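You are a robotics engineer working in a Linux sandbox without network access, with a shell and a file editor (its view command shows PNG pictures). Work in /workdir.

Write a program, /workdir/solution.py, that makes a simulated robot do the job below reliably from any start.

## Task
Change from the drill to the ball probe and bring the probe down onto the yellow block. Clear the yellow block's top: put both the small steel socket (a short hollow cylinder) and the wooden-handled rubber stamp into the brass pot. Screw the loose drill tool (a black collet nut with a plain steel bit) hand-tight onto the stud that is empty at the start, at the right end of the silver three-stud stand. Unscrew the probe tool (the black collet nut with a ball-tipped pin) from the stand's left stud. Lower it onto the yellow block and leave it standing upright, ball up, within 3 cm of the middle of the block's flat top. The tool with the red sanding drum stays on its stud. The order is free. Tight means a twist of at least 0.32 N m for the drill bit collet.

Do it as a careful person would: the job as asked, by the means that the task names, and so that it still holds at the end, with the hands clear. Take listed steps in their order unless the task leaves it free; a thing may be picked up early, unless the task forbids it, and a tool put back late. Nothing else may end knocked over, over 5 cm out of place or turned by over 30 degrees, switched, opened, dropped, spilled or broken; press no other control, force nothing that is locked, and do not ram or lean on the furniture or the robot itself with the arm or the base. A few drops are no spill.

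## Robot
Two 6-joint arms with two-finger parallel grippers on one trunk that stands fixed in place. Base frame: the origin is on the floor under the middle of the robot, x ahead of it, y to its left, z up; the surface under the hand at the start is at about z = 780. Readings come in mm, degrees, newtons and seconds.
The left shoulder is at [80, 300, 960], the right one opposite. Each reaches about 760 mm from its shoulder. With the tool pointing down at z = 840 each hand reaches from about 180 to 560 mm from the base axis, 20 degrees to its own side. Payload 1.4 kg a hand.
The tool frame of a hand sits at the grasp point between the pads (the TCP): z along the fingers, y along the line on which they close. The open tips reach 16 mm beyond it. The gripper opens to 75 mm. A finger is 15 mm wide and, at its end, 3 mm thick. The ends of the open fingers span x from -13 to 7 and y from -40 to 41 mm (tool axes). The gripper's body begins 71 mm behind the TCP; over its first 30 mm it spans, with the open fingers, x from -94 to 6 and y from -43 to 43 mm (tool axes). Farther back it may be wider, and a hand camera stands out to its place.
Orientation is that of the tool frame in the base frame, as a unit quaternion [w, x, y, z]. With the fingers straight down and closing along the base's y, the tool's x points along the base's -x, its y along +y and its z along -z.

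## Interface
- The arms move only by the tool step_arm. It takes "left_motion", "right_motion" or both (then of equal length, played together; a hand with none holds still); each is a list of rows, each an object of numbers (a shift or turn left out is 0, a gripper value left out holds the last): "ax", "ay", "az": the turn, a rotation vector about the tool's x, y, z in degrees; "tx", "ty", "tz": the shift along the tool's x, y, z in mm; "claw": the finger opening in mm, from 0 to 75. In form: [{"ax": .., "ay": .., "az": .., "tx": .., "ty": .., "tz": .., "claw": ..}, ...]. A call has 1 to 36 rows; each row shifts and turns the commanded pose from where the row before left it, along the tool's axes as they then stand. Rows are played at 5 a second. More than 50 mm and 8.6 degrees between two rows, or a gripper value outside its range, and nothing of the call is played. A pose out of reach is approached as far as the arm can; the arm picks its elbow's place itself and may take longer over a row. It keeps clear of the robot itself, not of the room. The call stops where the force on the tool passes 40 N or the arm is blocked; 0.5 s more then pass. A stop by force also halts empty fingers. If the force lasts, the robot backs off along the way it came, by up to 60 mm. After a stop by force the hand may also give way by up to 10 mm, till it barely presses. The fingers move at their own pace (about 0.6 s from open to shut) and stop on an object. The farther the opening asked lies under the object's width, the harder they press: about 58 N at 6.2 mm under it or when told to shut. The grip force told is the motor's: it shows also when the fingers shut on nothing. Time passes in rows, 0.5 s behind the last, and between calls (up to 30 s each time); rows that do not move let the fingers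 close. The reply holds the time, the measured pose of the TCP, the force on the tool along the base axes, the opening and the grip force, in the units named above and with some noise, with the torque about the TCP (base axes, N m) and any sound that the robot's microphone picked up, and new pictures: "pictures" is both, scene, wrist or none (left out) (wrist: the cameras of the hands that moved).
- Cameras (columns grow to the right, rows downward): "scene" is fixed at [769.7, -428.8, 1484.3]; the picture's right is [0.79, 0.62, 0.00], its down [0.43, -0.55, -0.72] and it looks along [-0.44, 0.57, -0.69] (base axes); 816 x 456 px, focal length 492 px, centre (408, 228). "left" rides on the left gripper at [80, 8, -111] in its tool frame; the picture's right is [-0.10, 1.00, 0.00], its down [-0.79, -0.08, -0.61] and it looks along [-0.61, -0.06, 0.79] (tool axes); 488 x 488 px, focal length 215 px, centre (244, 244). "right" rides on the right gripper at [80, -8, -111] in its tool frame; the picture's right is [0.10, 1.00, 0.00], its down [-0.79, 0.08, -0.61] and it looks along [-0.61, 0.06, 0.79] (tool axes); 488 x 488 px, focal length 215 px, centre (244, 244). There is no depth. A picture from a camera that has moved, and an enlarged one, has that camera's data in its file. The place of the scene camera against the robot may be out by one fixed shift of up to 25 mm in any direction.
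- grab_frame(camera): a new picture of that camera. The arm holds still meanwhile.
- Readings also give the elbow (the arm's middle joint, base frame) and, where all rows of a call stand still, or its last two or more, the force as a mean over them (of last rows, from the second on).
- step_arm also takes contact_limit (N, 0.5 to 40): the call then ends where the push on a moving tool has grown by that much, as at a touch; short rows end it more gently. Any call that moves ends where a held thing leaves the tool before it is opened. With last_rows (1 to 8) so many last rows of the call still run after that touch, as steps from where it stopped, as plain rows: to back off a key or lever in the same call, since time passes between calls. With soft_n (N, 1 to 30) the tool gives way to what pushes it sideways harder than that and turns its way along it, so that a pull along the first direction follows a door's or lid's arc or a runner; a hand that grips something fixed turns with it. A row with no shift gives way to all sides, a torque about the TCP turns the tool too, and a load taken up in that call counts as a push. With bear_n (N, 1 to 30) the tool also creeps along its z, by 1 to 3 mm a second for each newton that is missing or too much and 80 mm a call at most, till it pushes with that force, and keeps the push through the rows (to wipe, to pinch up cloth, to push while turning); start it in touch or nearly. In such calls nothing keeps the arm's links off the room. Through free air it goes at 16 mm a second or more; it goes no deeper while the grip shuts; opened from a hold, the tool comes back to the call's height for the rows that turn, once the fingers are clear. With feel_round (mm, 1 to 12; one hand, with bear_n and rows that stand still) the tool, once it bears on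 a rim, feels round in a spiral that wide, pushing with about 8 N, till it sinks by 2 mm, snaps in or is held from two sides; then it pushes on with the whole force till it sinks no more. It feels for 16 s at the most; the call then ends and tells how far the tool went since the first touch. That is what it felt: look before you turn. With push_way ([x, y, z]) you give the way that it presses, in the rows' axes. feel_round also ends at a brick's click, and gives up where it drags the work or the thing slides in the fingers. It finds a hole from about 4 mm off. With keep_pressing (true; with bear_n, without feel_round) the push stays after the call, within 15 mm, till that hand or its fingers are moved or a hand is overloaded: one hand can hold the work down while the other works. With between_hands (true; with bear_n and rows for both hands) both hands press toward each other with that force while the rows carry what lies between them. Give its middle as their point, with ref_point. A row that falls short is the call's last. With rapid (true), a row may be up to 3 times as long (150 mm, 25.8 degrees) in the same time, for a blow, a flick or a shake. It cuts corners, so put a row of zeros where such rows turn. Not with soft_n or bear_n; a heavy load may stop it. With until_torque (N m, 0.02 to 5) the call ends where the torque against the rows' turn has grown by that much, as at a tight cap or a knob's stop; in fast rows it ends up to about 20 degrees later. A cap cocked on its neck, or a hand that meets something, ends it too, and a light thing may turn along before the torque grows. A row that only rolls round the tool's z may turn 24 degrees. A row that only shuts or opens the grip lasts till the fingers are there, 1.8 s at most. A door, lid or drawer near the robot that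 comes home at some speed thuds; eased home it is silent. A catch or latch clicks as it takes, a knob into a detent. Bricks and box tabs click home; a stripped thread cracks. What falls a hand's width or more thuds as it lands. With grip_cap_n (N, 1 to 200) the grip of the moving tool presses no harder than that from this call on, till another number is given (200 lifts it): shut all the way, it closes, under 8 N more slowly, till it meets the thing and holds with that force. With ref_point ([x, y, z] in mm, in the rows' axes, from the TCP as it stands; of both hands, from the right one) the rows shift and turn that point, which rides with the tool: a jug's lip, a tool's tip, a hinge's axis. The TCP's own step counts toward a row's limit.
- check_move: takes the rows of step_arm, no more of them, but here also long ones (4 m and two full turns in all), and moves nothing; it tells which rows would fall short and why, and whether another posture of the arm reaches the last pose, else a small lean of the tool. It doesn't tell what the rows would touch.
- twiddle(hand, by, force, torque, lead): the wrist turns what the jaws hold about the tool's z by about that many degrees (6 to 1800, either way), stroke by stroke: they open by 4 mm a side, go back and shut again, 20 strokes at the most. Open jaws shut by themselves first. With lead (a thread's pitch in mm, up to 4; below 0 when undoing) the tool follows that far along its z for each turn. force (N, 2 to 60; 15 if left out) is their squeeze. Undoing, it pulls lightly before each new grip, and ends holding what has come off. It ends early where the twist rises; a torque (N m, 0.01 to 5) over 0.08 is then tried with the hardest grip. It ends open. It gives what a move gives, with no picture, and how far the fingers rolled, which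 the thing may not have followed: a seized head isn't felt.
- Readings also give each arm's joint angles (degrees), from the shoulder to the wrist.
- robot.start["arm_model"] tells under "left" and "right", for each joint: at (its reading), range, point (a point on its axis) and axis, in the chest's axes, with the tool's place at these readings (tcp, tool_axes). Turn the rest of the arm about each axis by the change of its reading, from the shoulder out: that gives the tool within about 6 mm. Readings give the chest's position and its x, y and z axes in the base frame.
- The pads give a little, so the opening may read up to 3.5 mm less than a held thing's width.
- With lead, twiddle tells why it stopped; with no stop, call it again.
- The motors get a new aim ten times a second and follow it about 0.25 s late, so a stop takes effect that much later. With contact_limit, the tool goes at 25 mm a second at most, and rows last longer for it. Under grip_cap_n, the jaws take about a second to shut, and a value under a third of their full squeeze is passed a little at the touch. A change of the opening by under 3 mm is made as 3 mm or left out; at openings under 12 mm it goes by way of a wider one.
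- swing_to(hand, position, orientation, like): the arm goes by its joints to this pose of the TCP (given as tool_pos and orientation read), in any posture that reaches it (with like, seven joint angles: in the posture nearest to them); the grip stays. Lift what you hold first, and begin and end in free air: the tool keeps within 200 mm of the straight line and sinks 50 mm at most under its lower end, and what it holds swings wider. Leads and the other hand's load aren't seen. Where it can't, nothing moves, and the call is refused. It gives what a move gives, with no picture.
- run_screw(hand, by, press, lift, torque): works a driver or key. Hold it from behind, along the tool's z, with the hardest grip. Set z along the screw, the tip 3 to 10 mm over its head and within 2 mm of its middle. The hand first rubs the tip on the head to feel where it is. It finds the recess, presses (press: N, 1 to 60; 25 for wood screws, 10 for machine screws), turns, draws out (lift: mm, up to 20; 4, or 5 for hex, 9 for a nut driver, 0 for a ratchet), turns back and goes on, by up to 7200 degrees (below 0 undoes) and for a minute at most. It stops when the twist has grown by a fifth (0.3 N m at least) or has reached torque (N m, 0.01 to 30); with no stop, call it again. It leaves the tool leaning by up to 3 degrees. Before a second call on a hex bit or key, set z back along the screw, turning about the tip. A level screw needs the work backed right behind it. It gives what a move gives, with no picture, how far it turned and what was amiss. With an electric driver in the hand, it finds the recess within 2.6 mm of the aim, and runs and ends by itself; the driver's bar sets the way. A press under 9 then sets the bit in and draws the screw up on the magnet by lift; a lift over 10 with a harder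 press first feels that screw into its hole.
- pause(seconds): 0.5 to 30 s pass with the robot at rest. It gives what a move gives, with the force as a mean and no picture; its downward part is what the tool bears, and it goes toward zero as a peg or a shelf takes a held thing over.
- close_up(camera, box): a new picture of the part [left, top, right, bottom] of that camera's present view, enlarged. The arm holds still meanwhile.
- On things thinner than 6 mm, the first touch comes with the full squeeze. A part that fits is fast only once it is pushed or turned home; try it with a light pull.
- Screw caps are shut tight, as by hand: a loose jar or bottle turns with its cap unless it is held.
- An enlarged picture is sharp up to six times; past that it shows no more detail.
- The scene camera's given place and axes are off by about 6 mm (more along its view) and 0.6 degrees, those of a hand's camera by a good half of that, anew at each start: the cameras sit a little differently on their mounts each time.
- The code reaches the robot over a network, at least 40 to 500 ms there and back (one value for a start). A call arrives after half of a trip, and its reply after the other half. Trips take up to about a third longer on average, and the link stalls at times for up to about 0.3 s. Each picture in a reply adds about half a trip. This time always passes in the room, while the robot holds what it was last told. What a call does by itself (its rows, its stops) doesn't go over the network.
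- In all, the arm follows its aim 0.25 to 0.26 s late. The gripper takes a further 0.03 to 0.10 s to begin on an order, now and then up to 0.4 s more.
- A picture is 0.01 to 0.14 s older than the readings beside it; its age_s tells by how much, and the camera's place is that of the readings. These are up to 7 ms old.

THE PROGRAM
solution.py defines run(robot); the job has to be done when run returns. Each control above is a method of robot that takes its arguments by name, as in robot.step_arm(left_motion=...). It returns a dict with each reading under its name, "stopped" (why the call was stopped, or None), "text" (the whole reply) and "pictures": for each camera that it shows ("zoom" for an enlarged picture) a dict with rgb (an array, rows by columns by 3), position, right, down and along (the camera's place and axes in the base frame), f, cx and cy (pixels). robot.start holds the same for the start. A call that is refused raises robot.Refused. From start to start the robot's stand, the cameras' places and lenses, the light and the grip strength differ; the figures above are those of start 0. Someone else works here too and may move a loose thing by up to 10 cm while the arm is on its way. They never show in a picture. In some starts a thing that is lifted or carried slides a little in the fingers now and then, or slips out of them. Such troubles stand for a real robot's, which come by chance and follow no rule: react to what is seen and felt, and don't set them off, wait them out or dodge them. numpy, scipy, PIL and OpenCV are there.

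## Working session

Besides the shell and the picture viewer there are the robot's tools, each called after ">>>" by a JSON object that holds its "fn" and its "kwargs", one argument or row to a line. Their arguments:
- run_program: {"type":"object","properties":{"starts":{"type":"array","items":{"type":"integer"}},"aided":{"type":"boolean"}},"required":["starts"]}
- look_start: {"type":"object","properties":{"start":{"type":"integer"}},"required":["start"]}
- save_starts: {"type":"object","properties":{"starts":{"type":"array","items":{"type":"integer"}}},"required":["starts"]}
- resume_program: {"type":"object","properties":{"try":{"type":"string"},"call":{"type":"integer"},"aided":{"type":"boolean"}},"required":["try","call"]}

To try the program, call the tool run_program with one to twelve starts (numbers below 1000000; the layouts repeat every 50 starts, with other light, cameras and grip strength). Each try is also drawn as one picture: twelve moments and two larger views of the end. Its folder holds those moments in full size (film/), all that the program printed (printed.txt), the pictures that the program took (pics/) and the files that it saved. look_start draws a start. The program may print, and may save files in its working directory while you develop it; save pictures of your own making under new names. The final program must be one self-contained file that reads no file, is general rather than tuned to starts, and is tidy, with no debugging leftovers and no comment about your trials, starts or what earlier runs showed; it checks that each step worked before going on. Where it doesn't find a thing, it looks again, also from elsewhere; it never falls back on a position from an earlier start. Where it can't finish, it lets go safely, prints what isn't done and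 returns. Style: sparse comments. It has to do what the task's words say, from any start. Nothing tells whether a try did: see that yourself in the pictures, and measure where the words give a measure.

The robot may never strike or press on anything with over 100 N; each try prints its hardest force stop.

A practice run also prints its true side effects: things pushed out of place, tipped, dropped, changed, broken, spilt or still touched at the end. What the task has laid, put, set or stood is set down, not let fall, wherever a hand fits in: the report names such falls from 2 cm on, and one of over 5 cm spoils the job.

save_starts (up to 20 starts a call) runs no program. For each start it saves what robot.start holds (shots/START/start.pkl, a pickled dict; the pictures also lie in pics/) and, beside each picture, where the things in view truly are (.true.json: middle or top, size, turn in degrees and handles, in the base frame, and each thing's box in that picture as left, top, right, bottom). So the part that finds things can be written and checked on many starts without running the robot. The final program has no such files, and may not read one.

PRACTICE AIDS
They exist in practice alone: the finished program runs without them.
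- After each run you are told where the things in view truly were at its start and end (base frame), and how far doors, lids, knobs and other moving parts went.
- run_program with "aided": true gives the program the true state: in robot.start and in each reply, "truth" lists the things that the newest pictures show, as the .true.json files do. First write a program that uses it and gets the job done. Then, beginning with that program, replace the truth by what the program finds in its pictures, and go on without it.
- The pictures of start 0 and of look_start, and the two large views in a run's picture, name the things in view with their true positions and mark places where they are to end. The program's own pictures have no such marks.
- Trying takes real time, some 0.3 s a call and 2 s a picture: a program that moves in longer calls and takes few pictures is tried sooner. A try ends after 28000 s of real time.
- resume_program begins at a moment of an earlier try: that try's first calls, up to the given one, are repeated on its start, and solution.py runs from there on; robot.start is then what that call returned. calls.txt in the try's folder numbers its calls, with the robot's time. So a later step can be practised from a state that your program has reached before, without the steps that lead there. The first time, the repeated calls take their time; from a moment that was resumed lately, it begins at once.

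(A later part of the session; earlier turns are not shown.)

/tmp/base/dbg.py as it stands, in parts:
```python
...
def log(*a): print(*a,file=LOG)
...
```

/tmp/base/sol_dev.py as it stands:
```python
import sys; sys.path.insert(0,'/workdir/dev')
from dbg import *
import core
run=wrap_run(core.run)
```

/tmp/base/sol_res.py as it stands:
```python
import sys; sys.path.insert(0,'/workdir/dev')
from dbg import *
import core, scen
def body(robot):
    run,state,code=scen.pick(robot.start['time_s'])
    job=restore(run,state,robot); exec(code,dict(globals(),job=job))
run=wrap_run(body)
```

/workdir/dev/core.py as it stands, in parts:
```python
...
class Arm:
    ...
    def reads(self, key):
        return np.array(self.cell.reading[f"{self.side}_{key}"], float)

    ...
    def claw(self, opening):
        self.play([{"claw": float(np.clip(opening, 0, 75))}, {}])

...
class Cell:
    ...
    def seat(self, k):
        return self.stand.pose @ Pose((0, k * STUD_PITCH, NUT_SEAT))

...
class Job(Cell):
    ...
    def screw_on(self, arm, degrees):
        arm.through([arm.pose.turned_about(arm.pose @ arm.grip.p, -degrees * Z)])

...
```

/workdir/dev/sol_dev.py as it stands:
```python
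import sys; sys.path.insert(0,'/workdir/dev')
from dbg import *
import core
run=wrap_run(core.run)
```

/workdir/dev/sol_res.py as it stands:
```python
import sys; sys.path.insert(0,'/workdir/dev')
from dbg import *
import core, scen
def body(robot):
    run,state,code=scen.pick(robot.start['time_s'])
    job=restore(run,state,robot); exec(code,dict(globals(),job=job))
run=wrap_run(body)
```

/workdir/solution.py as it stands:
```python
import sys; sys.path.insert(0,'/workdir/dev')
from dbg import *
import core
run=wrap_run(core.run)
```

```bash
cd /workdir/dev; cat > exp1.py <<'E'
arm=job.right; robot=job.robot
def yaw():
    robot.close_up(camera='right',box=[150,100,340,290]); t=robot.truth.get('drill bit collet'); return {k:t[k] for k in t if k in('yaw','turn','turned')}
def rep(tag): log('E',tag,'heading %.1f'%arm.heading,'M',arm.reads('moment').tolist(),'F',arm.reads('contact_force').tolist(),yaw())
job.drill.pose=job.seat(-1)
rep('start')
for k in range(12): job.screw_on(arm,2.5); rep('on%d'%k)
arm.claw(58); rep('open'); arm.claw(0); rep('shut')
for k in range(22): job.screw_on(arm,-2.5); rep('off%d'%k)
arm.claw(58); rep('open')
for k in range(5): job.screw_on(arm,2.5); rep('free%d'%k)
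E
cat > scen.py <<'E'
code=open('/workdir/dev/exp1.py').read()
S={216.9:('046_start270','state_119',code),224.2:('046_start276','state_128',code)}
def pick(t): return S[min(S,key=lambda k:abs(k-t))]
E
cp sol_res.py ../solution.py
```

```text
(no output)
```

>>> {"fn": "resume_program", "kwargs": {
  "try": "046_start270",
  "call": 109,
  "aided": true
}}

```text
start 270: the program ran to its end; ended at 259 s after 85 calls; force stops 0; side effects: none; picture: runs/047_start270/film.png
truly, at the start (base frame, mm): socket middle [580.0, 144.0, 852.0], turned -90.0 degrees; brass oil pot middle [600.0, -120.0, 820.0], turned -90.0 degrees; rubber stamp middle [580.0, 78.0, 872.0], turned -90.0 degrees; right collet stud middle [400.0, -5.0, 809.0], turned -90.0 degrees; left collet stud middle [400.0, 165.0, 809.0], turned -90.0 degrees; ball probe collet middle [400.0, 165.0, 853.0], turned -90.0 degrees; yellow block top top [580.0, 110.0, 835.0], turned 0.0 degrees; sanding block middle [380.0, 480.0, 795.0], turned -80.0 degrees; sanding drum collet middle [400.0, 80.0, 853.0], turned -90.0 degrees; drill bit collet middle [490.0, -110.0, 817.0], turned -90.0 degrees; small yellow block middle [578.0, 110.0, 813.0], turned 0.0 degrees; sponge middle [380.0, 630.0, 796.0]; index card middle [510.0, 640.0, 781.0], turned -95.0 degrees; molded cover middle [680.0, 570.0, 797.0], turned -86.0 degrees; scrap tin middle [800.0, 350.0, 818.0], turned -90.0 degrees
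truly, at the end (base frame, mm): brass oil pot middle [600.0, -120.0, 820.0], turned -90.0 degrees; rubber stamp middle [580.0, 78.0, 872.0], turned -90.0 degrees; right collet stud middle [400.0, -5.0, 809.0], turned -90.0 degrees; left collet stud middle [400.0, 165.0, 809.0], turned -90.0 degrees; ball probe collet middle [400.0, 165.0, 853.0], turned -90.0 degrees; drill bit collet middle [400.0, -5.0, 853.0], turned 51.0 degrees; sanding drum collet middle [400.0, 80.0, 853.0], turned -90.0 degrees; small yellow block middle [578.0, 110.0, 813.0], turned 0.0 degrees; sanding block middle [380.0, 480.0, 795.0], turned -80.0 degrees; sponge middle [380.0, 630.0, 796.0]; index card middle [510.0, 640.0, 781.0], turned -95.0 degrees
```

>>> {"fn": "resume_program", "kwargs": {
  "try": "046_start276",
  "call": 119,
  "aided": true
}}

```text
start 276: the program ran to its end; ended at 261 s after 85 calls; force stops 0; side effects: none; picture: runs/048_start276/film.png
truly, at the start (base frame, mm): socket middle [680.0, 144.0, 852.0], turned -90.0 degrees; brass oil pot middle [700.0, -120.0, 820.0], turned -90.0 degrees; rubber stamp middle [680.0, 78.0, 872.0], turned -90.0 degrees; right collet stud middle [500.0, -5.0, 809.0], turned -90.0 degrees; left collet stud middle [500.0, 165.0, 809.0], turned -90.0 degrees; ball probe collet middle [500.0, 165.0, 853.0], turned -90.0 degrees; yellow block top top [680.0, 110.0, 835.0], turned 0.0 degrees; sanding block middle [480.0, 480.0, 795.0], turned -80.0 degrees; sanding drum collet middle [500.0, 80.0, 853.0], turned -90.0 degrees; drill bit collet middle [590.0, -110.0, 817.0], turned -90.0 degrees; small yellow block middle [678.0, 110.0, 813.0], turned 0.0 degrees; sponge middle [480.0, 630.0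, 796.0]; index card middle [610.0, 640.0, 781.0], turned -95.0 degrees
truly, at the end (base frame, mm): socket middle [680.0, 144.0, 852.0], turned -90.0 degrees; brass oil pot middle [700.0, -120.0, 820.0], turned -90.0 degrees; rubber stamp middle [680.0, 78.0, 872.0], turned -90.0 degrees; right collet stud middle [500.0, -5.0, 809.0], turned -90.0 degrees; left collet stud middle [500.0, 165.0, 809.0], turned -90.0 degrees; ball probe collet middle [500.0, 165.0, 853.0], turned -90.0 degrees; yellow block top top [680.0, 110.0, 835.0], turned 0.0 degrees; drill bit collet middle [500.0, -5.0, 853.0], turned 36.0 degrees; sanding drum collet middle [500.0, 80.0, 853.0], turned -90.0 degrees; small yellow block middle [678.0, 110.0, 813.0], turned 0.0 degrees; sanding block middle [480.0, 480.0, 795.0], turned -80.0 degrees; sponge middle [480.0, 630.0, 796.0]
```

```bash
cd /workdir; for d in runs/047* runs/048*; do echo $d; grep "^E" $d/log.txt; tail -2 $d/log.txt | cut -c1-200; done
```

```text
runs/047_start270
E start heading 97.9 M [0.16, -0.24, -0.03] F [-0.8, -0.9, 1.9] {'yaw': 12.0}
E on0 heading 97.0 M [-0.02, -0.2, 0.42] F [5.3, 4.0, 2.2] {'yaw': 12.0}
E on1 heading 94.9 M [-0.24, 0.06, 0.45] F [6.1, 4.0, 2.9] {'yaw': 9.0}
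E on2 heading 92.3 M [-0.22, 0.18, 0.52] F [3.2, 0.7, 5.0] {'yaw': 7.0}
E on3 heading 90.1 M [-0.26, 0.23, 0.58] F [7.4, 3.3, 4.1] {'yaw': 5.0}
E on4 heading 88.0 M [-0.01, 0.0, 0.54] F [4.0, 2.0, 5.0] {'yaw': 3.0}
E on5 heading 85.4 M [-0.12, 0.07, 0.6] F [4.2, 0.9, 4.3] {'yaw': 0.0}
E on6 heading 83.2 M [-0.08, 0.14, 0.67] F [2.4, 0.3, 2.7] {'yaw': -2.0}
E on7 heading 80.5 M [-0.04, 0.37, 0.67] F [5.6, 1.9, 3.3] {'yaw': -5.0}
E on8 heading 77.9 M [-0.1, 0.3, 0.68] F [4.3, 1.9, 3.5] {'yaw': -5.0}
E on9 heading 75.9 M [-0.11, 0.3, 0.72] F [5.5, 1.9, 5.2] {'yaw': -5.0}
E on10 heading 74.1 M [-0.08, 0.35, 0.82] F [3.9, 2.0, 3.5] {'yaw': -5.0}
E on11 heading 72.4 M [0.05, 0.23, 1.06] F [-0.2, -2.8, 2.5] {'yaw': -5.0}
E open heading 67.4 M [0.0, 0.05, 0.07] F [2.0, 0.7, 1.9] {'yaw': -5.0}
E shut heading 67.4 M [-0.03, 0.11, 0.11] F [1.5, 0.7, 1.6] {'yaw': -5.0}
E off0 heading 67.5 M [-0.12, -0.15, -0.36] F [-3.3, -1.0, 4.5] {'yaw': -5.0}
E off1 heading 68.3 M [-0.12, -0.29, -0.7] F [-8.9, -3.5, 4.3] {'yaw': -4.0}
E off2 heading 71.0 M [-0.09, -0.23, -0.68] F [-6.8, -2.5, 3.9] {'yaw': -1.0}
E off3 heading 73.7 M [-0.07, -0.35, -0.71] F [-6.9, -2.3, 2.5] {'yaw': 1.0}
E off4 heading 76.9 M [-0.04, -0.38, -0.6] F [-7.0, -2.8, 2.8] {'yaw': 4.0}
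E off5 heading 79.9 M [0.04, -0.41, -0.57] F [-9.6, -4.1, 3.4] {'yaw': 7.0}
E off6 heading 83.0 M [-0.01, -0.17, -0.47] F [-7.1, -3.0, 3.0] {'yaw': 10.0}
E off7 heading 86.1 M [-0.04, -0.39, -0.35] F [-6.4, -3.1, 3.2] {'yaw': 13.0}
E off8 heading 89.5 M [0.04, -0.59, -0.29] F [-6.2, -3.1, 2.2] {'yaw': 16.0}
E off9 heading 92.7 M [0.04, -0.31, -0.26] F [-7.6, -3.8, 3.0] {'yaw': 19.0}
E off10 heading 96.3 M [0.01, -0.64, -0.15] F [-8.2, -4.2, 2.8] {'yaw': 23.0}
E off11 heading 98.8 M [0.06, -0.65, -0.1] F [-8.6, -5.0, 3.6] {'yaw': 26.0}
E off12 heading 101.6 M [0.1, -0.61, -0.05] F [-8.8, -4.5, 3.9] {'yaw': 28.0}
E off13 heading 104.3 M [0.09, -0.38, -0.09] F [-5.8, -3.9, 5.2] {'yaw': 31.0}
E off14 heading 107.1 M [0.15, -0.66, -0.11] F [-8.3, -4.8, 3.4] {'yaw': 34.0}
E off15 heading 109.7 M [0.16, -0.65, -0.07] F [-8.7, -5.4, 3.8] {'yaw': 36.0}
E off16 heading 112.3 M [0.1, -0.52, -0.09] F [-8.1, -4.7, 3.5] {'yaw': 39.0}
E off17 heading 114.9 M [0.16, -0.72, -0.12] F [-8.8, -4.3, 2.7] {'yaw': 41.0}
E off18 heading 117.8 M [0.38, -0.92, -0.12] F [-11.9, -7.9, 3.7] {'yaw': 44.0}
E off19 heading 120.2 M [0.36, -0.9, -0.08] F [-9.2, -6.0, 3.5] {'yaw': 47.0}
E off20 heading 122.5 M [-0.16, -0.18, -0.07] F [-5.3, -2.4, 4.1] {'yaw': 49.0}
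E off21 heading 125.1 M [0.13, -0.65, -0.09] F [-2.6, -0.7, 4.6] {'yaw': 51.0}
E open heading 125.4 M [-0.09, 0.05, -0.06] F [-2.0, -1.8, 1.2] {'yaw': 51.0}
E free0 heading 123.0 M [0.01, -0.01, 0.04] F [-2.4, -1.3, 0.0] {'yaw': 51.0}
E free1 heading 120.7 M [-0.01, 0.02, 0.0] F [2.5, 3.5, -0.5] {'yaw': 51.0}
E free2 heading 118.0 M [0.0, 0.05, 0.07] F [8.6, 5.3, -1.0] {'yaw': 51.0}
E free3 heading 115.3 M [-0.02, 0.09, 0.03] F [5.4, 3.9, -0.8] {'yaw': 51.0}
E free4 heading 112.6 M [-0.01, 0.06, 0.06] F [4.9, 3.9, -1.4] {'yaw': 51.0}
#85 close_up {'camera': 'right', 'box': [150, 100, 340, 290]}
E free4 heading 112.6 M [-0.01, 0.06, 0.06] F [4.9, 3.9, -1.4] {'yaw': 51.0}
runs/048_start276
E start heading 90.7 M [-0.1, 0.37, 0.24] F [-0.8, -0.7, 0.8] {'yaw': -8.0}
E on0 heading 89.6 M [-0.2, 0.43, 0.46] F [7.9, 4.7, 0.1] {'yaw': -9.0}
E on1 heading 87.9 M [-0.05, 0.33, 0.5] F [4.4, 0.9, -0.4] {'yaw': -10.0}
E on2 heading 85.8 M [-0.05, -0.2, 0.48] F [7.1, 3.2, 2.1] {'yaw': -12.0}
E on3 heading 83.4 M [-0.1, 0.18, 0.65] F [8.0, 2.6, 2.1] {'yaw': -15.0}
E on4 heading 81.1 M [-0.05, 0.18, 0.62] F [5.0, 1.2, 0.3] {'yaw': -17.0}
E on5 heading 78.2 M [0.04, 0.5, 0.7] F [11.7, 4.3, 1.5] {'yaw': -20.0}
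E on6 heading 76.7 M [-0.01, 0.4, 0.83] F [9.6, 3.7, 0.7] {'yaw': -20.0}
E on7 heading 75.2 M [0.02, 0.33, 0.98] F [9.0, 2.2, 0.1] {'yaw': -20.0}
E on8 heading 73.1 M [0.04, 0.12, 1.08] F [5.4, 1.4, -2.0] {'yaw': -20.0}
E on9 heading 70.3 M [-0.06, 0.21, 1.0] F [8.4, 1.9, 0.5] {'yaw': -20.0}
E on10 heading 66.4 M [-0.03, 0.05, 0.66] F [7.3, 2.6, -0.1] {'yaw': -20.0}
E on11 heading 63.8 M [0.04, 0.08, 0.75] F [-0.5, -2.3, -1.8] {'yaw': -20.0}
E open heading 60.5 M [0.1, -0.06, 0.09] F [3.9, 1.6, -1.4] {'yaw': -20.0}
E shut heading 60.4 M [-0.05, 0.24, 0.17] F [5.6, 2.5, -0.5] {'yaw': -20.0}
E off0 heading 60.6 M [-0.02, -0.47, -0.38] F [-9.4, -5.0, 0.2] {'yaw': -20.0}
E off1 heading 61.7 M [0.09, -0.2, -0.72] F [-9.7, -5.0, 0.0] {'yaw': -19.0}
E off2 heading 63.9 M [0.09, -0.15, -0.63] F [-8.6, -4.0, 0.2] {'yaw': -17.0}
E off3 heading 66.8 M [0.04, -0.23, -0.69] F [-7.8, -2.9, 0.5] {'yaw': -14.0}
E off4 heading 69.3 M [-0.01, -0.26, -0.62] F [-6.4, -2.9, 0.3] {'yaw': -11.0}
E off5 heading 72.4 M [0.09, -0.23, -0.53] F [-8.0, -2.9, -0.4] {'yaw': -8.0}
E off6 heading 75.7 M [0.03, -0.09, -0.42] F [-7.2, -1.8, 0.0] {'yaw': -5.0}
E off7 heading 79.2 M [0.07, -0.36, -0.39] F [-9.1, -4.9, 0.4] {'yaw': -2.0}
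E off8 heading 81.9 M [0.01, -0.03, -0.32] F [-7.8, -3.5, -0.5] {'yaw': 1.0}
E off9 heading 85.7 M [0.06, -0.6, -0.23] F [-13.0, -6.8, -0.3] {'yaw': 5.0}
E off10 heading 88.2 M [0.07, -0.3, -0.15] F [-8.5, -4.9, 0.8] {'yaw': 7.0}
E off11 heading 90.8 M [-0.07, -0.23, -0.13] F [-8.5, -3.7, 0.1] {'yaw': 10.0}
E off12 heading 94.2 M [0.05, -0.67, -0.12] F [-13.6, -6.0, -0.2] {'yaw': 14.0}
E off13 heading 96.9 M [-0.08, -0.3, -0.12] F [-11.6, -4.6, 1.1] {'yaw': 16.0}
E off14 heading 99.6 M [0.14, -0.59, -0.08] F [-10.4, -4.4, 0.7] {'yaw': 19.0}
E off15 heading 102.3 M [0.1, -0.61, -0.09] F [-10.2, -5.0, 0.4] {'yaw': 22.0}
E off16 heading 105.0 M [0.06, -0.53, -0.1] F [-9.5, -4.2, 0.7] {'yaw': 24.0}
E off17 heading 107.3 M [-0.03, -0.39, -0.08] F [-9.9, -5.1, 0.3] {'yaw': 27.0}
E off18 heading 109.8 M [0.01, -0.39, -0.13] F [-0.2, 0.8, 2.0] {'yaw': 29.0}
E off19 heading 112.5 M [0.2, -0.49, -0.09] F [-13.7, -7.2, -0.2] {'yaw': 32.0}
E off20 heading 114.6 M [-0.23, 0.13, -0.07] F [-3.7, -3.4, 2.4] {'yaw': 34.0}
E off21 heading 116.8 M [-0.4, 0.44, -0.14] F [-4.9, -3.4, 2.7] {'yaw': 36.0}
E open heading 117.5 M [-0.05, -0.07, -0.03] F [-6.3, -2.3, -0.5] {'yaw': 36.0}
E free0 heading 115.4 M [-0.04, 0.08, -0.01] F [13.5, 6.5, -0.5] {'yaw': 36.0}
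E free1 heading 113.1 M [-0.05, 0.03, 0.03] F [11.0, 6.1, 0.0] {'yaw': 36.0}
E free2 heading 110.4 M [0.0, 0.07, 0.04] F [11.6, 5.5, 0.1] {'yaw': 36.0}
E free3 heading 107.7 M [0.01, 0.08, 0.03] F [9.9, 4.4, 1.2] {'yaw': 36.0}
E free4 heading 104.8 M [0.01, 0.05, 0.02] F [10.3, 5.0, -0.1] {'yaw': 36.0}
#85 close_up {'camera': 'right', 'box': [150, 100, 340, 290]}
E free4 heading 104.8 M [0.01, 0.05, 0.02] F [10.3, 5.0, -0.1] {'yaw': 36.0}
```

```bash
cd /workdir; cp dev/sol_dev.py solution.py; cp dev/core.py dev/core_049.py; cp -r src src_049
```

```text
(no output)
```

>>> {"fn": "run_program", "kwargs": {
  "starts": [300,301,302,303,304,305,306,307,308,310,311,316]
}}

```text
start 300: the program ran to its end; ended at 691 s after 373 calls; force stops 0; side effects: none; picture: runs/049_start300/film.png
truly, at the start (base frame, mm): socket middle [580.0, 144.0, 852.0], turned -90.0 degrees; brass oil pot middle [600.0, -120.0, 820.0], turned -90.0 degrees; rubber stamp middle [580.0, 78.0, 872.0], turned -90.0 degrees; right collet stud middle [400.0, -5.0, 809.0], turned -90.0 degrees; left collet stud middle [400.0, 165.0, 809.0], turned -90.0 degrees; ball probe collet middle [400.0, 165.0, 853.0], turned -90.0 degrees; yellow block top top [580.0, 110.0, 835.0], turned 0.0 degrees; sanding block middle [380.0, 480.0, 795.0], turned -80.0 degrees; sanding drum collet middle [400.0, 80.0, 853.0], turned -90.0 degrees; drill bit collet middle [490.0, -110.0, 817.0], turned -90.0 degrees; small yellow block middle [578.0, 110.0, 813.0], turned 0.0 degrees; sponge middle [380.0, 630.0, 796.0]; index card middle [510.0, 640.0, 781.0], turned -95.0 degrees; molded cover middle [680.0, 570.0, 797.0], turned -86.0 degrees; scrap tin middle [800.0, 350.0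, 818.0], turned -90.0 degrees
truly, at the end (base frame, mm): socket middle [629.0, -120.0, 798.0], turned -83.0 degrees; brass oil pot middle [607.0, -121.0, 820.0], turned -90.0 degrees; rubber stamp middle [594.0, -122.0, 842.0], turned -105.0 degrees; right collet stud middle [400.0, -5.0, 809.0], turned -90.0 degrees; left collet stud middle [400.0, 165.0, 809.0], turned -90.0 degrees; ball probe collet middle [584.0, 112.0, 873.0], turned -88.0 degrees; yellow block top top [580.0, 110.0, 835.0], turned 0.0 degrees; sanding block middle [380.0, 480.0, 795.0], turned -80.0 degrees; sanding drum collet middle [400.0, 80.0, 853.0], turned -90.0 degrees; sponge middle [380.0, 630.0, 796.0]; drill bit collet middle [400.0, -5.0, 853.0], turned -12.0 degrees; index card middle [510.0, 640.0, 781.0], turned -95.0 degrees; small yellow block middle [578.0, 110.0, 813.0], turned 0.0 degrees

start 301: the program ran to its end; ended at 712 s after 421 calls; force stops 0; side effects: none; picture: runs/049_start301/film.png
truly, at the start (base frame, mm): socket middle [680.0, 144.0, 852.0], turned -90.0 degrees; brass oil pot middle [700.0, -120.0, 820.0], turned -90.0 degrees; rubber stamp middle [680.0, 78.0, 872.0], turned -90.0 degrees; right collet stud middle [500.0, -5.0, 809.0], turned -90.0 degrees; left collet stud middle [500.0, 165.0, 809.0], turned -90.0 degrees; ball probe collet middle [500.0, 165.0, 853.0], turned -90.0 degrees; yellow block top top [680.0, 110.0, 835.0], turned 0.0 degrees; sanding block middle [480.0, 480.0, 795.0], turned -80.0 degrees; sanding drum collet middle [500.0, 80.0, 853.0], turned -90.0 degrees; drill bit collet middle [590.0, -110.0, 817.0], turned -90.0 degrees; small yellow block middle [678.0, 110.0, 813.0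], turned 0.0 degrees; sponge middle [480.0, 630.0, 796.0]; index card middle [610.0, 640.0, 781.0], turned -95.0 degrees
truly, at the end (base frame, mm): socket middle [732.0, -114.0, 798.0], turned -131.0 degrees; brass oil pot middle [708.0, -120.0, 820.0], turned -92.0 degrees; rubber stamp middle [695.0, -123.0, 841.0], turned -143.0 degrees; right collet stud middle [500.0, -5.0, 809.0], turned -90.0 degrees; left collet stud middle [500.0, 165.0, 809.0], turned -90.0 degrees; ball probe collet middle [686.0, 108.0, 873.0], turned -91.0 degrees; yellow block top top [680.0, 110.0, 835.0], turned 0.0 degrees; sanding drum collet middle [500.0, 80.0, 853.0], turned -90.0 degrees; drill bit collet middle [500.0, -5.0, 853.0], turned -11.0 degrees

start 302: the program ran to its end; ended at 549 s after 337 calls; force stops 0; side effects: none; picture: runs/049_start302/film.png
truly, at the start (base frame, mm): socket middle [630.0, 94.0, 852.0], turned -90.0 degrees; brass oil pot middle [650.0, -170.0, 820.0], turned -90.0 degrees; rubber stamp middle [630.0, 28.0, 872.0], turned -90.0 degrees; right collet stud middle [450.0, -55.0, 809.0], turned -90.0 degrees; left collet stud middle [450.0, 115.0, 809.0], turned -90.0 degrees; ball probe collet middle [450.0, 115.0, 853.0], turned -90.0 degrees; yellow block top top [630.0, 60.0, 835.0], turned 0.0 degrees; sanding block middle [430.0, 430.0, 795.0], turned -80.0 degrees; drill bit collet middle [540.0, -160.0, 817.0], turned -90.0 degrees; sanding drum collet middle [450.0, 30.0, 853.0], turned -90.0 degrees; sponge middle [430.0, 580.0, 796.0]; small yellow block middle [628.0, 60.0, 813.0], turned 0.0 degrees; index card middle [560.0, 590.0, 781.0], turned -95.0 degrees; molded cover middle [730.0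, 520.0, 797.0], turned -86.0 degrees
truly, at the end (base frame, mm): socket middle [670.0, -165.0, 798.0], turned -114.0 degrees; brass oil pot middle [660.0, -170.0, 820.0], turned -90.0 degrees; rubber stamp middle [654.0, -173.0, 850.0], turned -107.0 degrees; right collet stud middle [450.0, -55.0, 809.0], turned -90.0 degrees; left collet stud middle [450.0, 115.0, 809.0], turned -90.0 degrees; ball probe collet middle [641.0, 57.0, 873.0], turned -89.0 degrees; yellow block top top [630.0, 60.0, 835.0], turned 0.0 degrees; drill bit collet middle [450.0, -55.0, 853.0], turned -15.0 degrees; sanding drum collet middle [450.0, 30.0, 853.0], turned -90.0 degrees

start 303: the program ran to its end; ended at 686 s after 412 calls; force stops 0; side effects: none; picture: runs/049_start303/film.png
truly, at the start (base frame, mm): socket middle [630.0, 194.0, 852.0], turned -90.0 degrees; brass oil pot middle [650.0, -70.0, 820.0], turned -90.0 degrees; rubber stamp middle [630.0, 128.0, 872.0], turned -90.0 degrees; right collet stud middle [450.0, 45.0, 809.0], turned -90.0 degrees; left collet stud middle [450.0, 215.0, 809.0], turned -90.0 degrees; ball probe collet middle [450.0, 215.0, 853.0], turned -90.0 degrees; yellow block top top [630.0, 160.0, 835.0], turned 0.0 degrees; sanding drum collet middle [450.0, 130.0, 853.0], turned -90.0 degrees; sanding block middle [430.0, 530.0, 795.0], turned -80.0 degrees; small yellow block middle [628.0, 160.0, 813.0], turned 0.0 degrees; drill bit collet middle [540.0, -60.0, 817.0], turned -90.0 degrees; sponge middle [430.0, 680.0, 796.0]; index card middle [560.0, 690.0, 781.0], turned -95.0 degrees
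truly, at the end (base frame, mm): socket middle [672.0, -64.0, 798.0], turned -144.0 degrees; brass oil pot middle [652.0, -74.0, 820.0], turned -90.0 degrees; rubber stamp middle [638.0, -77.0, 842.0], turned -111.0 degrees; right collet stud middle [450.0, 45.0, 809.0], turned -90.0 degrees; left collet stud middle [450.0, 215.0, 809.0], turned -90.0 degrees; ball probe collet middle [636.0, 161.0, 873.0], turned -93.0 degrees; yellow block top top [630.0, 160.0, 835.0], turned 0.0 degrees; sanding block middle [430.0, 530.0, 795.0], turned -80.0 degrees; sanding drum collet middle [450.0, 130.0, 853.0], turned -90.0 degrees; drill bit collet middle [450.0, 45.0, 853.0], turned -9.0 degrees; sponge middle [430.0, 680.0, 796.0]; small yellow block middle [628.0, 160.0, 813.0], turned 0.0 degrees

start 304: the program ran to its end; ended at 642 s after 381 calls; force stops 0; side effects: none; picture: runs/049_start304/film.png
truly, at the start (base frame, mm): socket middle [630.0, 144.0, 852.0], turned -90.0 degrees; brass oil pot middle [650.0, -120.0, 820.0], turned -90.0 degrees; rubber stamp middle [630.0, 78.0, 872.0], turned -90.0 degrees; right collet stud middle [450.0, -5.0, 809.0], turned -90.0 degrees; left collet stud middle [450.0, 165.0, 809.0], turned -90.0 degrees; ball probe collet middle [450.0, 165.0, 853.0], turned -90.0 degrees; yellow block top top [630.0, 110.0, 835.0], turned 0.0 degrees; sanding block middle [430.0, 480.0, 795.0], turned -80.0 degrees; sanding drum collet middle [450.0, 80.0, 853.0], turned -90.0 degrees; drill bit collet middle [540.0, -110.0, 817.0], turned -90.0 degrees; small yellow block middle [628.0, 110.0, 813.0], turned 0.0 degrees; sponge middle [430.0, 630.0, 796.0]; index card middle [560.0, 640.0, 781.0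], turned -95.0 degrees; molded cover middle [730.0, 570.0, 797.0], turned -86.0 degrees
truly, at the end (base frame, mm): socket middle [677.0, -114.0, 798.0], turned -129.0 degrees; brass oil pot middle [653.0, -121.0, 820.0], turned -88.0 degrees; rubber stamp middle [641.0, -126.0, 841.0], turned -104.0 degrees; right collet stud middle [450.0, -5.0, 809.0], turned -90.0 degrees; left collet stud middle [450.0, 165.0, 809.0], turned -90.0 degrees; ball probe collet middle [638.0, 109.0, 873.0], turned -35.0 degrees; yellow block top top [630.0, 110.0, 835.0], turned 0.0 degrees; sanding block middle [430.0, 480.0, 795.0], turned -80.0 degrees; sponge middle [430.0, 630.0, 796.0]; sanding drum collet middle [450.0, 80.0, 853.0], turned -90.0 degrees; drill bit collet middle [450.0, -5.0, 853.0], turned -10.0 degrees; index card middle [560.0, 640.0, 781.0], turned -95.0 degrees

start 305: the program ran to its end; ended at 577 s after 369 calls; force stops 0; side effects: none; picture: runs/049_start305/film.png
truly, at the start (base frame, mm): socket middle [580.0, 144.0, 852.0], turned -90.0 degrees; brass oil pot middle [600.0, -120.0, 820.0], turned -90.0 degrees; rubber stamp middle [580.0, 78.0, 872.0], turned -90.0 degrees; right collet stud middle [400.0, -5.0, 809.0], turned -90.0 degrees; left collet stud middle [400.0, 165.0, 809.0], turned -90.0 degrees; ball probe collet middle [400.0, 165.0, 853.0], turned -90.0 degrees; yellow block top top [580.0, 110.0, 835.0], turned 0.0 degrees; sanding block middle [380.0, 480.0, 795.0], turned -80.0 degrees; sanding drum collet middle [400.0, 80.0, 853.0], turned -90.0 degrees; drill bit collet middle [490.0, -110.0, 817.0], turned -90.0 degrees; small yellow block middle [578.0, 110.0, 813.0], turned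 0.0 degrees; index card middle [510.0, 640.0, 781.0], turned -95.0 degrees; molded cover middle [680.0, 570.0, 797.0], turned -86.0 degrees
truly, at the end (base frame, mm): socket middle [624.0, -115.0, 798.0], turned -101.0 degrees; brass oil pot middle [603.0, -120.0, 820.0], turned -89.0 degrees; rubber stamp middle [590.0, -124.0, 843.0], turned -109.0 degrees; right collet stud middle [400.0, -5.0, 809.0], turned -90.0 degrees; left collet stud middle [400.0, 165.0, 809.0], turned -90.0 degrees; ball probe collet middle [589.0, 114.0, 873.0], turned -92.0 degrees; yellow block top top [580.0, 110.0, 835.0], turned 0.0 degrees; sanding block middle [380.0, 480.0, 795.0], turned -80.0 degrees; sanding drum collet middle [400.0, 80.0, 853.0], turned -90.0 degrees; drill bit collet middle [400.0, -5.0, 853.0], turned -17.0 degrees; small yellow block middle [578.0, 110.0, 813.0], turned 0.0 degrees

start 306: the program ran to its end; ended at 613 s after 401 calls; force stops 0; side effects: none; picture: runs/049_start306/film.png
truly, at the start (base frame, mm): socket middle [680.0, 144.0, 852.0], turned -90.0 degrees; brass oil pot middle [700.0, -120.0, 820.0], turned -90.0 degrees; rubber stamp middle [680.0, 78.0, 872.0], turned -90.0 degrees; right collet stud middle [500.0, -5.0, 809.0], turned -90.0 degrees; left collet stud middle [500.0, 165.0, 809.0], turned -90.0 degrees; ball probe collet middle [500.0, 165.0, 853.0], turned -90.0 degrees; yellow block top top [680.0, 110.0, 835.0], turned 0.0 degrees; sanding block middle [480.0, 480.0, 795.0], turned -80.0 degrees; sanding drum collet middle [500.0, 80.0, 853.0], turned -90.0 degrees; drill bit collet middle [590.0, -110.0, 817.0], turned -90.0 degrees; small yellow block middle [678.0,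 110.0, 813.0], turned 0.0 degrees; sponge middle [480.0, 630.0, 796.0]; index card middle [610.0, 640.0, 781.0], turned -95.0 degrees
truly, at the end (base frame, mm): socket middle [728.0, -112.0, 798.0], turned -145.0 degrees; brass oil pot middle [705.0, -118.0, 820.0], turned -90.0 degrees; rubber stamp middle [692.0, -119.0, 842.0], turned -135.0 degrees; right collet stud middle [500.0, -5.0, 809.0], turned -90.0 degrees; left collet stud middle [500.0, 165.0, 809.0], turned -90.0 degrees; ball probe collet middle [687.0, 109.0, 873.0], turned -136.0 degrees; yellow block top top [680.0, 110.0, 835.0], turned 0.0 degrees; sanding drum collet middle [500.0, 80.0, 853.0], turned -90.0 degrees; drill bit collet middle [500.0, -5.0, 853.0], turned -12.0 degrees

start 307: the program ran to its end; ended at 604 s after 379 calls; force stops 0; side effects: none; picture: runs/049_start307/film.png
truly, at the start (base frame, mm): socket middle [630.0, 94.0, 852.0], turned -90.0 degrees; brass oil pot middle [650.0, -170.0, 820.0], turned -90.0 degrees; rubber stamp middle [630.0, 28.0, 872.0], turned -90.0 degrees; right collet stud middle [450.0, -55.0, 809.0], turned -90.0 degrees; left collet stud middle [450.0, 115.0, 809.0], turned -90.0 degrees; ball probe collet middle [450.0, 115.0, 853.0], turned -90.0 degrees; yellow block top top [630.0, 60.0, 835.0], turned 0.0 degrees; sanding block middle [430.0, 430.0, 795.0], turned -80.0 degrees; sanding drum collet middle [450.0, 30.0, 853.0], turned -90.0 degrees; sponge middle [430.0, 580.0, 796.0]; small yellow block middle [628.0, 60.0, 813.0], turned 0.0 degrees; index card middle [560.0, 590.0, 781.0], turned -95.0 degrees; molded cover middle [730.0, 520.0, 797.0], turned -86.0 degrees; marker pen middle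 [400.0, 730.0, 789.0], turned -85.0 degrees
truly, at the end (base frame, mm): socket middle [662.0, -154.0, 792.0], turned 175.0 degrees; brass oil pot middle [656.0, -170.0, 820.0], turned -89.0 degrees; rubber stamp middle [653.0, -170.0, 843.0], turned -107.0 degrees; right collet stud middle [450.0, -55.0, 809.0], turned -90.0 degrees; left collet stud middle [450.0, 115.0, 809.0], turned -90.0 degrees; ball probe collet middle [637.0, 62.0, 873.0], turned -110.0 degrees; yellow block top top [630.0, 60.0, 835.0], turned 0.0 degrees; sanding block middle [430.0, 430.0, 795.0], turned -80.0 degrees; sponge middle [430.0, 580.0, 796.0]; drill bit collet middle [450.0, -55.0, 853.0], turned -18.0 degrees; sanding drum collet middle [450.0, 30.0, 853.0], turned -90.0 degrees; index card middle [560.0, 590.0, 781.0], turned -95.0 degrees

start 308: the program ran to its end; ended at 687 s after 424 calls; force stops 0; side effects: none; picture: runs/049_start308/film.png
truly, at the start (base frame, mm): socket middle [630.0, 194.0, 852.0], turned -90.0 degrees; brass oil pot middle [650.0, -70.0, 820.0], turned -90.0 degrees; rubber stamp middle [630.0, 128.0, 872.0], turned -90.0 degrees; right collet stud middle [450.0, 45.0, 809.0], turned -90.0 degrees; left collet stud middle [450.0, 215.0, 809.0], turned -90.0 degrees; ball probe collet middle [450.0, 215.0, 853.0], turned -90.0 degrees; yellow block top top [630.0, 160.0, 835.0], turned 0.0 degrees; sanding drum collet middle [450.0, 130.0, 853.0], turned -90.0 degrees; sanding block middle [430.0, 530.0, 795.0], turned -80.0 degrees; small yellow block middle [628.0, 160.0, 813.0], turned 0.0 degrees; drill bit collet middle [540.0, -60.0, 817.0], turned -90.0 degrees; sponge middle [430.0, 680.0, 796.0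]; index card middle [560.0, 690.0, 781.0], turned -95.0 degrees
truly, at the end (base frame, mm): socket middle [677.0, -60.0, 798.0], turned -120.0 degrees; brass oil pot middle [654.0, -70.0, 820.0], turned -89.0 degrees; rubber stamp middle [643.0, -77.0, 841.0], turned -134.0 degrees; right collet stud middle [450.0, 45.0, 809.0], turned -90.0 degrees; left collet stud middle [450.0, 215.0, 809.0], turned -90.0 degrees; ball probe collet middle [634.0, 163.0, 873.0], turned -89.0 degrees; yellow block top top [630.0, 160.0, 835.0], turned 0.0 degrees; sanding block middle [430.0, 530.0, 795.0], turned -80.0 degrees; sanding drum collet middle [450.0, 130.0, 853.0], turned -90.0 degrees; sponge middle [430.0, 680.0, 796.0]; drill bit collet middle [450.0, 45.0, 853.0], turned -17.0 degrees; small yellow block middle [628.0, 160.0, 813.0], turned 0.0 degrees

start 310: the program ran to its end; ended at 621 s after 346 calls; force stops 0; side effects: none; picture: runs/049_start310/film.png
truly, at the start (base frame, mm): socket middle [580.0, 144.0, 852.0], turned -90.0 degrees; brass oil pot middle [600.0, -120.0, 820.0], turned -90.0 degrees; rubber stamp middle [580.0, 78.0, 872.0], turned -90.0 degrees; right collet stud middle [400.0, -5.0, 809.0], turned -90.0 degrees; left collet stud middle [400.0, 165.0, 809.0], turned -90.0 degrees; ball probe collet middle [400.0, 165.0, 853.0], turned -90.0 degrees; yellow block top top [580.0, 110.0, 835.0], turned 0.0 degrees; sanding block middle [380.0, 480.0, 795.0], turned -80.0 degrees; sanding drum collet middle [400.0, 80.0, 853.0], turned -90.0 degrees; drill bit collet middle [490.0, -110.0, 817.0], turned -90.0 degrees; small yellow block middle [578.0, 110.0, 813.0], turned 0.0 degrees; sponge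 middle [380.0, 630.0, 796.0]; index card middle [510.0, 640.0, 781.0], turned -95.0 degrees; plastic offcut middle [775.0, 350.0, 786.0], turned -90.0 degrees; molded cover middle [680.0, 570.0, 797.0], turned -86.0 degrees; scrap tin middle [800.0, 350.0, 818.0], turned -90.0 degrees
truly, at the end (base frame, mm): socket middle [608.0, -113.0, 798.0], turned -88.0 degrees; brass oil pot middle [607.0, -119.0, 820.0], turned -90.0 degrees; rubber stamp middle [608.0, -119.0, 851.0], turned -108.0 degrees; right collet stud middle [400.0, -5.0, 809.0], turned -90.0 degrees; left collet stud middle [400.0, 165.0, 809.0], turned -90.0 degrees; ball probe collet middle [580.0, 111.0, 873.0], turned -69.0 degrees; yellow block top top [580.0, 110.0, 835.0], turned 0.0 degrees; sanding block middle [380.0, 480.0, 795.0], turned -80.0 degrees; sanding drum collet middle [400.0, 80.0, 853.0], turned -90.0 degrees; sponge middle [380.0, 630.0, 796.0]; index card middle [510.0, 640.0, 781.0], turned -95.0 degrees; drill bit collet middle [400.0, -5.0, 853.0], turned -18.0 degrees; small yellow block middle [578.0, 110.0, 813.0], turned 0.0 degrees

start 311: the program ran to its end; ended at 762 s after 523 calls; force stops 0; side effects: none; picture: runs/049_start311/film.png
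truly, at the start (base frame, mm): socket middle [680.0, 144.0, 852.0], turned -90.0 degrees; brass oil pot middle [700.0, -120.0, 820.0], turned -90.0 degrees; rubber stamp middle [680.0, 78.0, 872.0], turned -90.0 degrees; right collet stud middle [500.0, -5.0, 809.0], turned -90.0 degrees; left collet stud middle [500.0, 165.0, 809.0], turned -90.0 degrees; ball probe collet middle [500.0, 165.0, 853.0], turned -90.0 degrees; yellow block top top [680.0, 110.0, 835.0], turned 0.0 degrees; sanding block middle [480.0, 480.0, 795.0], turned -80.0 degrees; sanding drum collet middle [500.0, 80.0, 853.0], turned -90.0 degrees; drill bit collet middle [590.0, -110.0, 817.0], turned -90.0 degrees; small yellow block middle [678.0, 110.0, 813.0], turned 0.0 degrees; sponge middle [480.0, 630.0, 796.0]; index card middle [610.0, 640.0, 781.0], turned -95.0 degrees
truly, at the end (base frame, mm): socket middle [732.0, -113.0, 798.0], turned -121.0 degrees; brass oil pot middle [708.0, -121.0, 820.0], turned -87.0 degrees; rubber stamp middle [697.0, -127.0, 841.0], turned -170.0 degrees; right collet stud middle [500.0, -5.0, 809.0], turned -90.0 degrees; left collet stud middle [500.0, 165.0, 809.0], turned -90.0 degrees; ball probe collet middle [687.0, 109.0, 873.0], turned -52.0 degrees; yellow block top top [680.0, 110.0, 835.0], turned 0.0 degrees; sanding drum collet middle [500.0, 80.0, 853.0], turned -90.0 degrees; drill bit collet middle [500.0, -5.0, 853.0], turned -25.0 degrees

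start 316: the program ran to its end; ended at 705 s after 401 calls; force stops 0; side effects: none; picture: runs/049_start316/film.png
truly, at the start (base frame, mm): socket middle [680.0, 144.0, 852.0], turned -90.0 degrees; brass oil pot middle [700.0, -120.0, 820.0], turned -90.0 degrees; rubber stamp middle [680.0, 78.0, 872.0], turned -90.0 degrees; right collet stud middle [500.0, -5.0, 809.0], turned -90.0 degrees; left collet stud middle [500.0, 165.0, 809.0], turned -90.0 degrees; ball probe collet middle [500.0, 165.0, 853.0], turned -90.0 degrees; yellow block top top [680.0, 110.0, 835.0], turned 0.0 degrees; sanding block middle [480.0, 480.0, 795.0], turned -80.0 degrees; sanding drum collet middle [500.0, 80.0, 853.0], turned -90.0 degrees; drill bit collet middle [590.0, -110.0, 817.0], turned -90.0 degrees; small yellow block middle [678.0, 110.0, 813.0], turned 0.0 degrees; index card middle [610.0, 640.0, 781.0], turned -95.0 degrees
truly, at the end (base frame, mm): socket middle [728.0, -113.0, 798.0], turned -80.0 degrees; brass oil pot middle [705.0, -119.0, 820.0], turned -90.0 degrees; rubber stamp middle [692.0, -122.0, 841.0], turned -132.0 degrees; right collet stud middle [500.0, -5.0, 809.0], turned -90.0 degrees; left collet stud middle [500.0, 165.0, 809.0], turned -90.0 degrees; ball probe collet middle [687.0, 110.0, 873.0], turned -93.0 degrees; yellow block top top [680.0, 110.0, 835.0], turned 0.0 degrees; sanding drum collet middle [500.0, 80.0, 853.0], turned -90.0 degrees; drill bit collet middle [500.0, -5.0, 853.0], turned -12.0 degrees
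```

```bash
cd /workdir; grep -E "^X!|^X~|BUG" runs/049_start*/log.txt | grep -vE "carry:|pass_over:" | cut -c1-160 | uniq -c
```

```text
      1 runs/049_start301/log.txt:X~ expect 13.1 of 22.0 settle put_in_pot
      1 runs/049_start305/log.txt:X! pick: the socket was not where it had been
      1 runs/049_start305/log.txt:X! put_in_pot: the socket was not where it had been
      1 runs/049_start311/log.txt:X! pick: the socket was not where it had been
      1 runs/049_start311/log.txt:X! put_in_pot: the socket was not where it had been
      1 runs/049_start311/log.txt:X~ expect 8.3 of 14.0 sink pick
```

```bash
cd /workdir; grep -l "slipped" runs/*/log.txt | tr '\n' ' '; echo; ls -d runs/*/log.txt | wc -l; grep -E "^X[>!]" runs/049_start311/log.txt | cut -c1-100 | uniq | grep -vE "search|let_go|_release|offset" | head -60
```

```text
runs/019_start3/log.txt runs/020_start15/log.txt runs/024_start26/log.txt runs/029_start76/log.txt runs/038_start126/log.txt 
208
X> take_stock
X> mount_drill
X> pick drill tool
X> start_thread
X> tighten
X> put_in_pot socket
X> pass_over socket
X> carry socket
X> pick socket
X! pick: the socket was not where it had been
X! carry: the socket was not where it had been
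X! pass_over: the socket was not where it had been
X! put_in_pot: the socket was not where it had been
X> back_off
X> put_in_pot socket
X> pass_over socket
X> carry socket
X> carry stamp
X> pick stamp
X> set_down
X> release 16 46.7
X> pass_over socket
X> carry socket
X> carry stamp
X> pick stamp
X> set_down
X> release 16 46.7
X> pass_over socket
X> carry socket
X> pick socket
X> set_down
X> release 16 35.5
X> pass_over socket
X> carry socket
X> pick socket
X> set_down
X> release 16 41.0
X> pick socket
X> release 5 110
X> put_in_pot stamp
X> pass_over stamp
X> carry stamp
X> pick stamp
X> set_down
X> release 16 46.7
X> pick stamp
X> release 10 110
X> move_probe
X> grip_on_stud probe tool 1 -88.58506913004868
X> unscrew probe tool 1
X> carry probe tool
X> set_down
X> release 16 91.5
X> mount_drill
X> put_in_pot socket
X> put_in_pot stamp
X> move_probe
```

View /workdir/runs/049_start311/film.png

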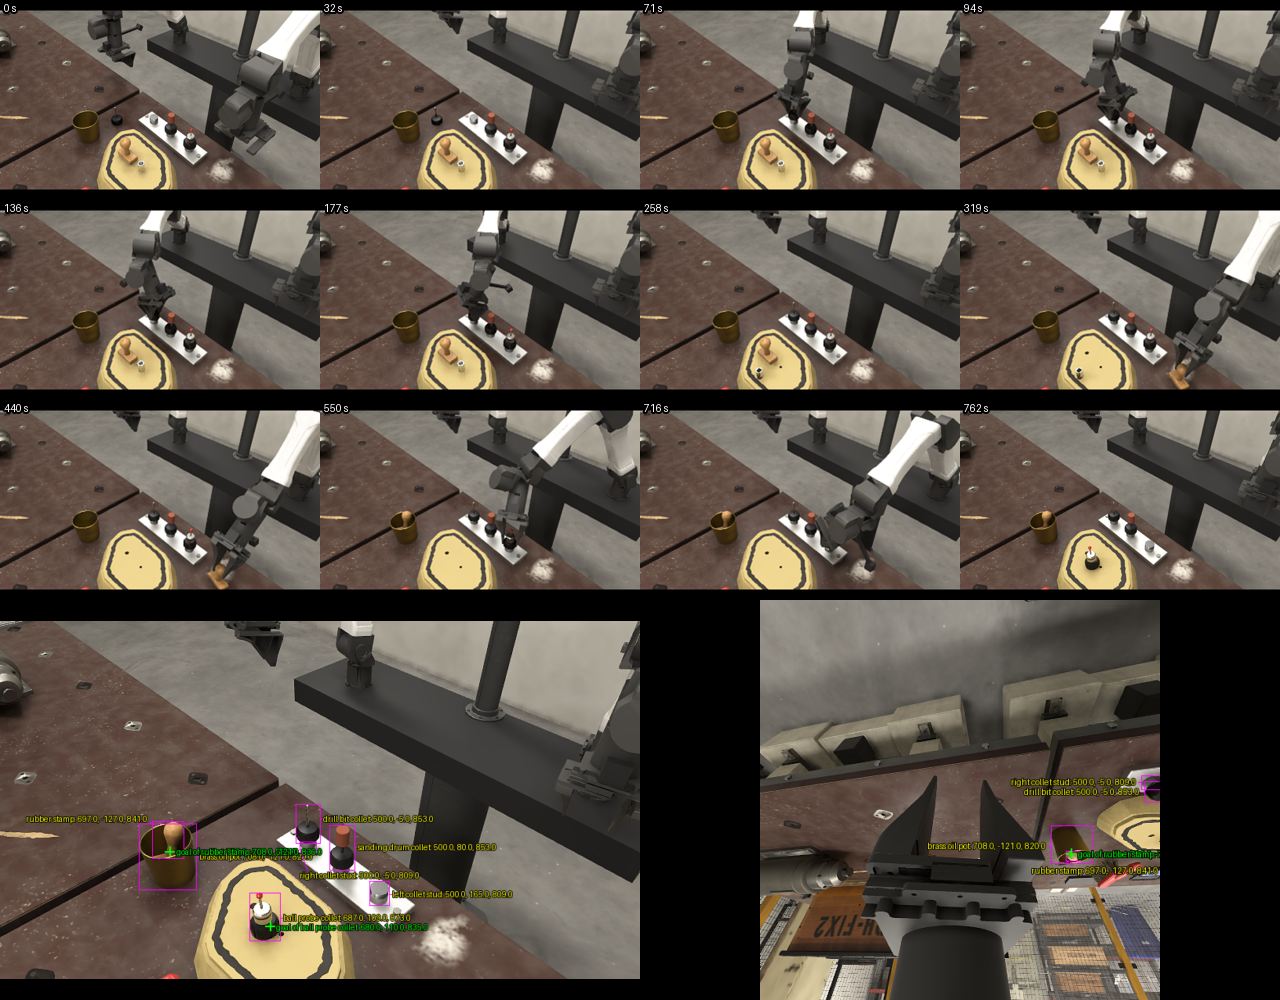

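```bash
cd /workdir; ls; ls dev | head -80; wc dev/core.py; diff dev/core.py dev/core_049.py && echo same
```

```text
dev
pics
runs
shots
solution.py
src
src_020
src_024
src_026
src_027
src_033
src_038
src_041
src_045
src_049
start0
summ.py
__pycache__
band.py
build.sh
cap.py
cap2.py
cmdtrack.py
col.py
core.py
core_020.py
core_024.py
core_025.py
core_026.py
core_027.py
core_038.py
core_041.py
core_045.py
core_049.py
cover.py
cover2.py
cover3.py
cover4.py
cover5.py
cover6.py
dbg.py
e1.py
e2.py
e3.py
ed.py
err.py
err2.py
ev.py
exp1.py
exp_screw.py
fake.py
faults.py
final_028.py
fing.py
fing2.py
fr.py
geo.py
grab.py
kin.py
lib0.py
line.npy
mk.py
mont.py
moved.py
p.py
plan.py
replay.py
ring2.py
ringdbg.py
scen.py
shp.py
slips.py
sol_dev.py
sol_fault.py
sol_res.py
st48.pkl
state.py
svload.py
t1.py
t10.py
t11.py
t12.py
t13.py
t14.py
t15.py
t16.py
t2.py
t3.py
t4.py
t5.py
t6.py
t7.py
t8.py
t9.py
twist.py
unscr.py
vis0.py
 1732 10152 83506 dev/core.py
same
```

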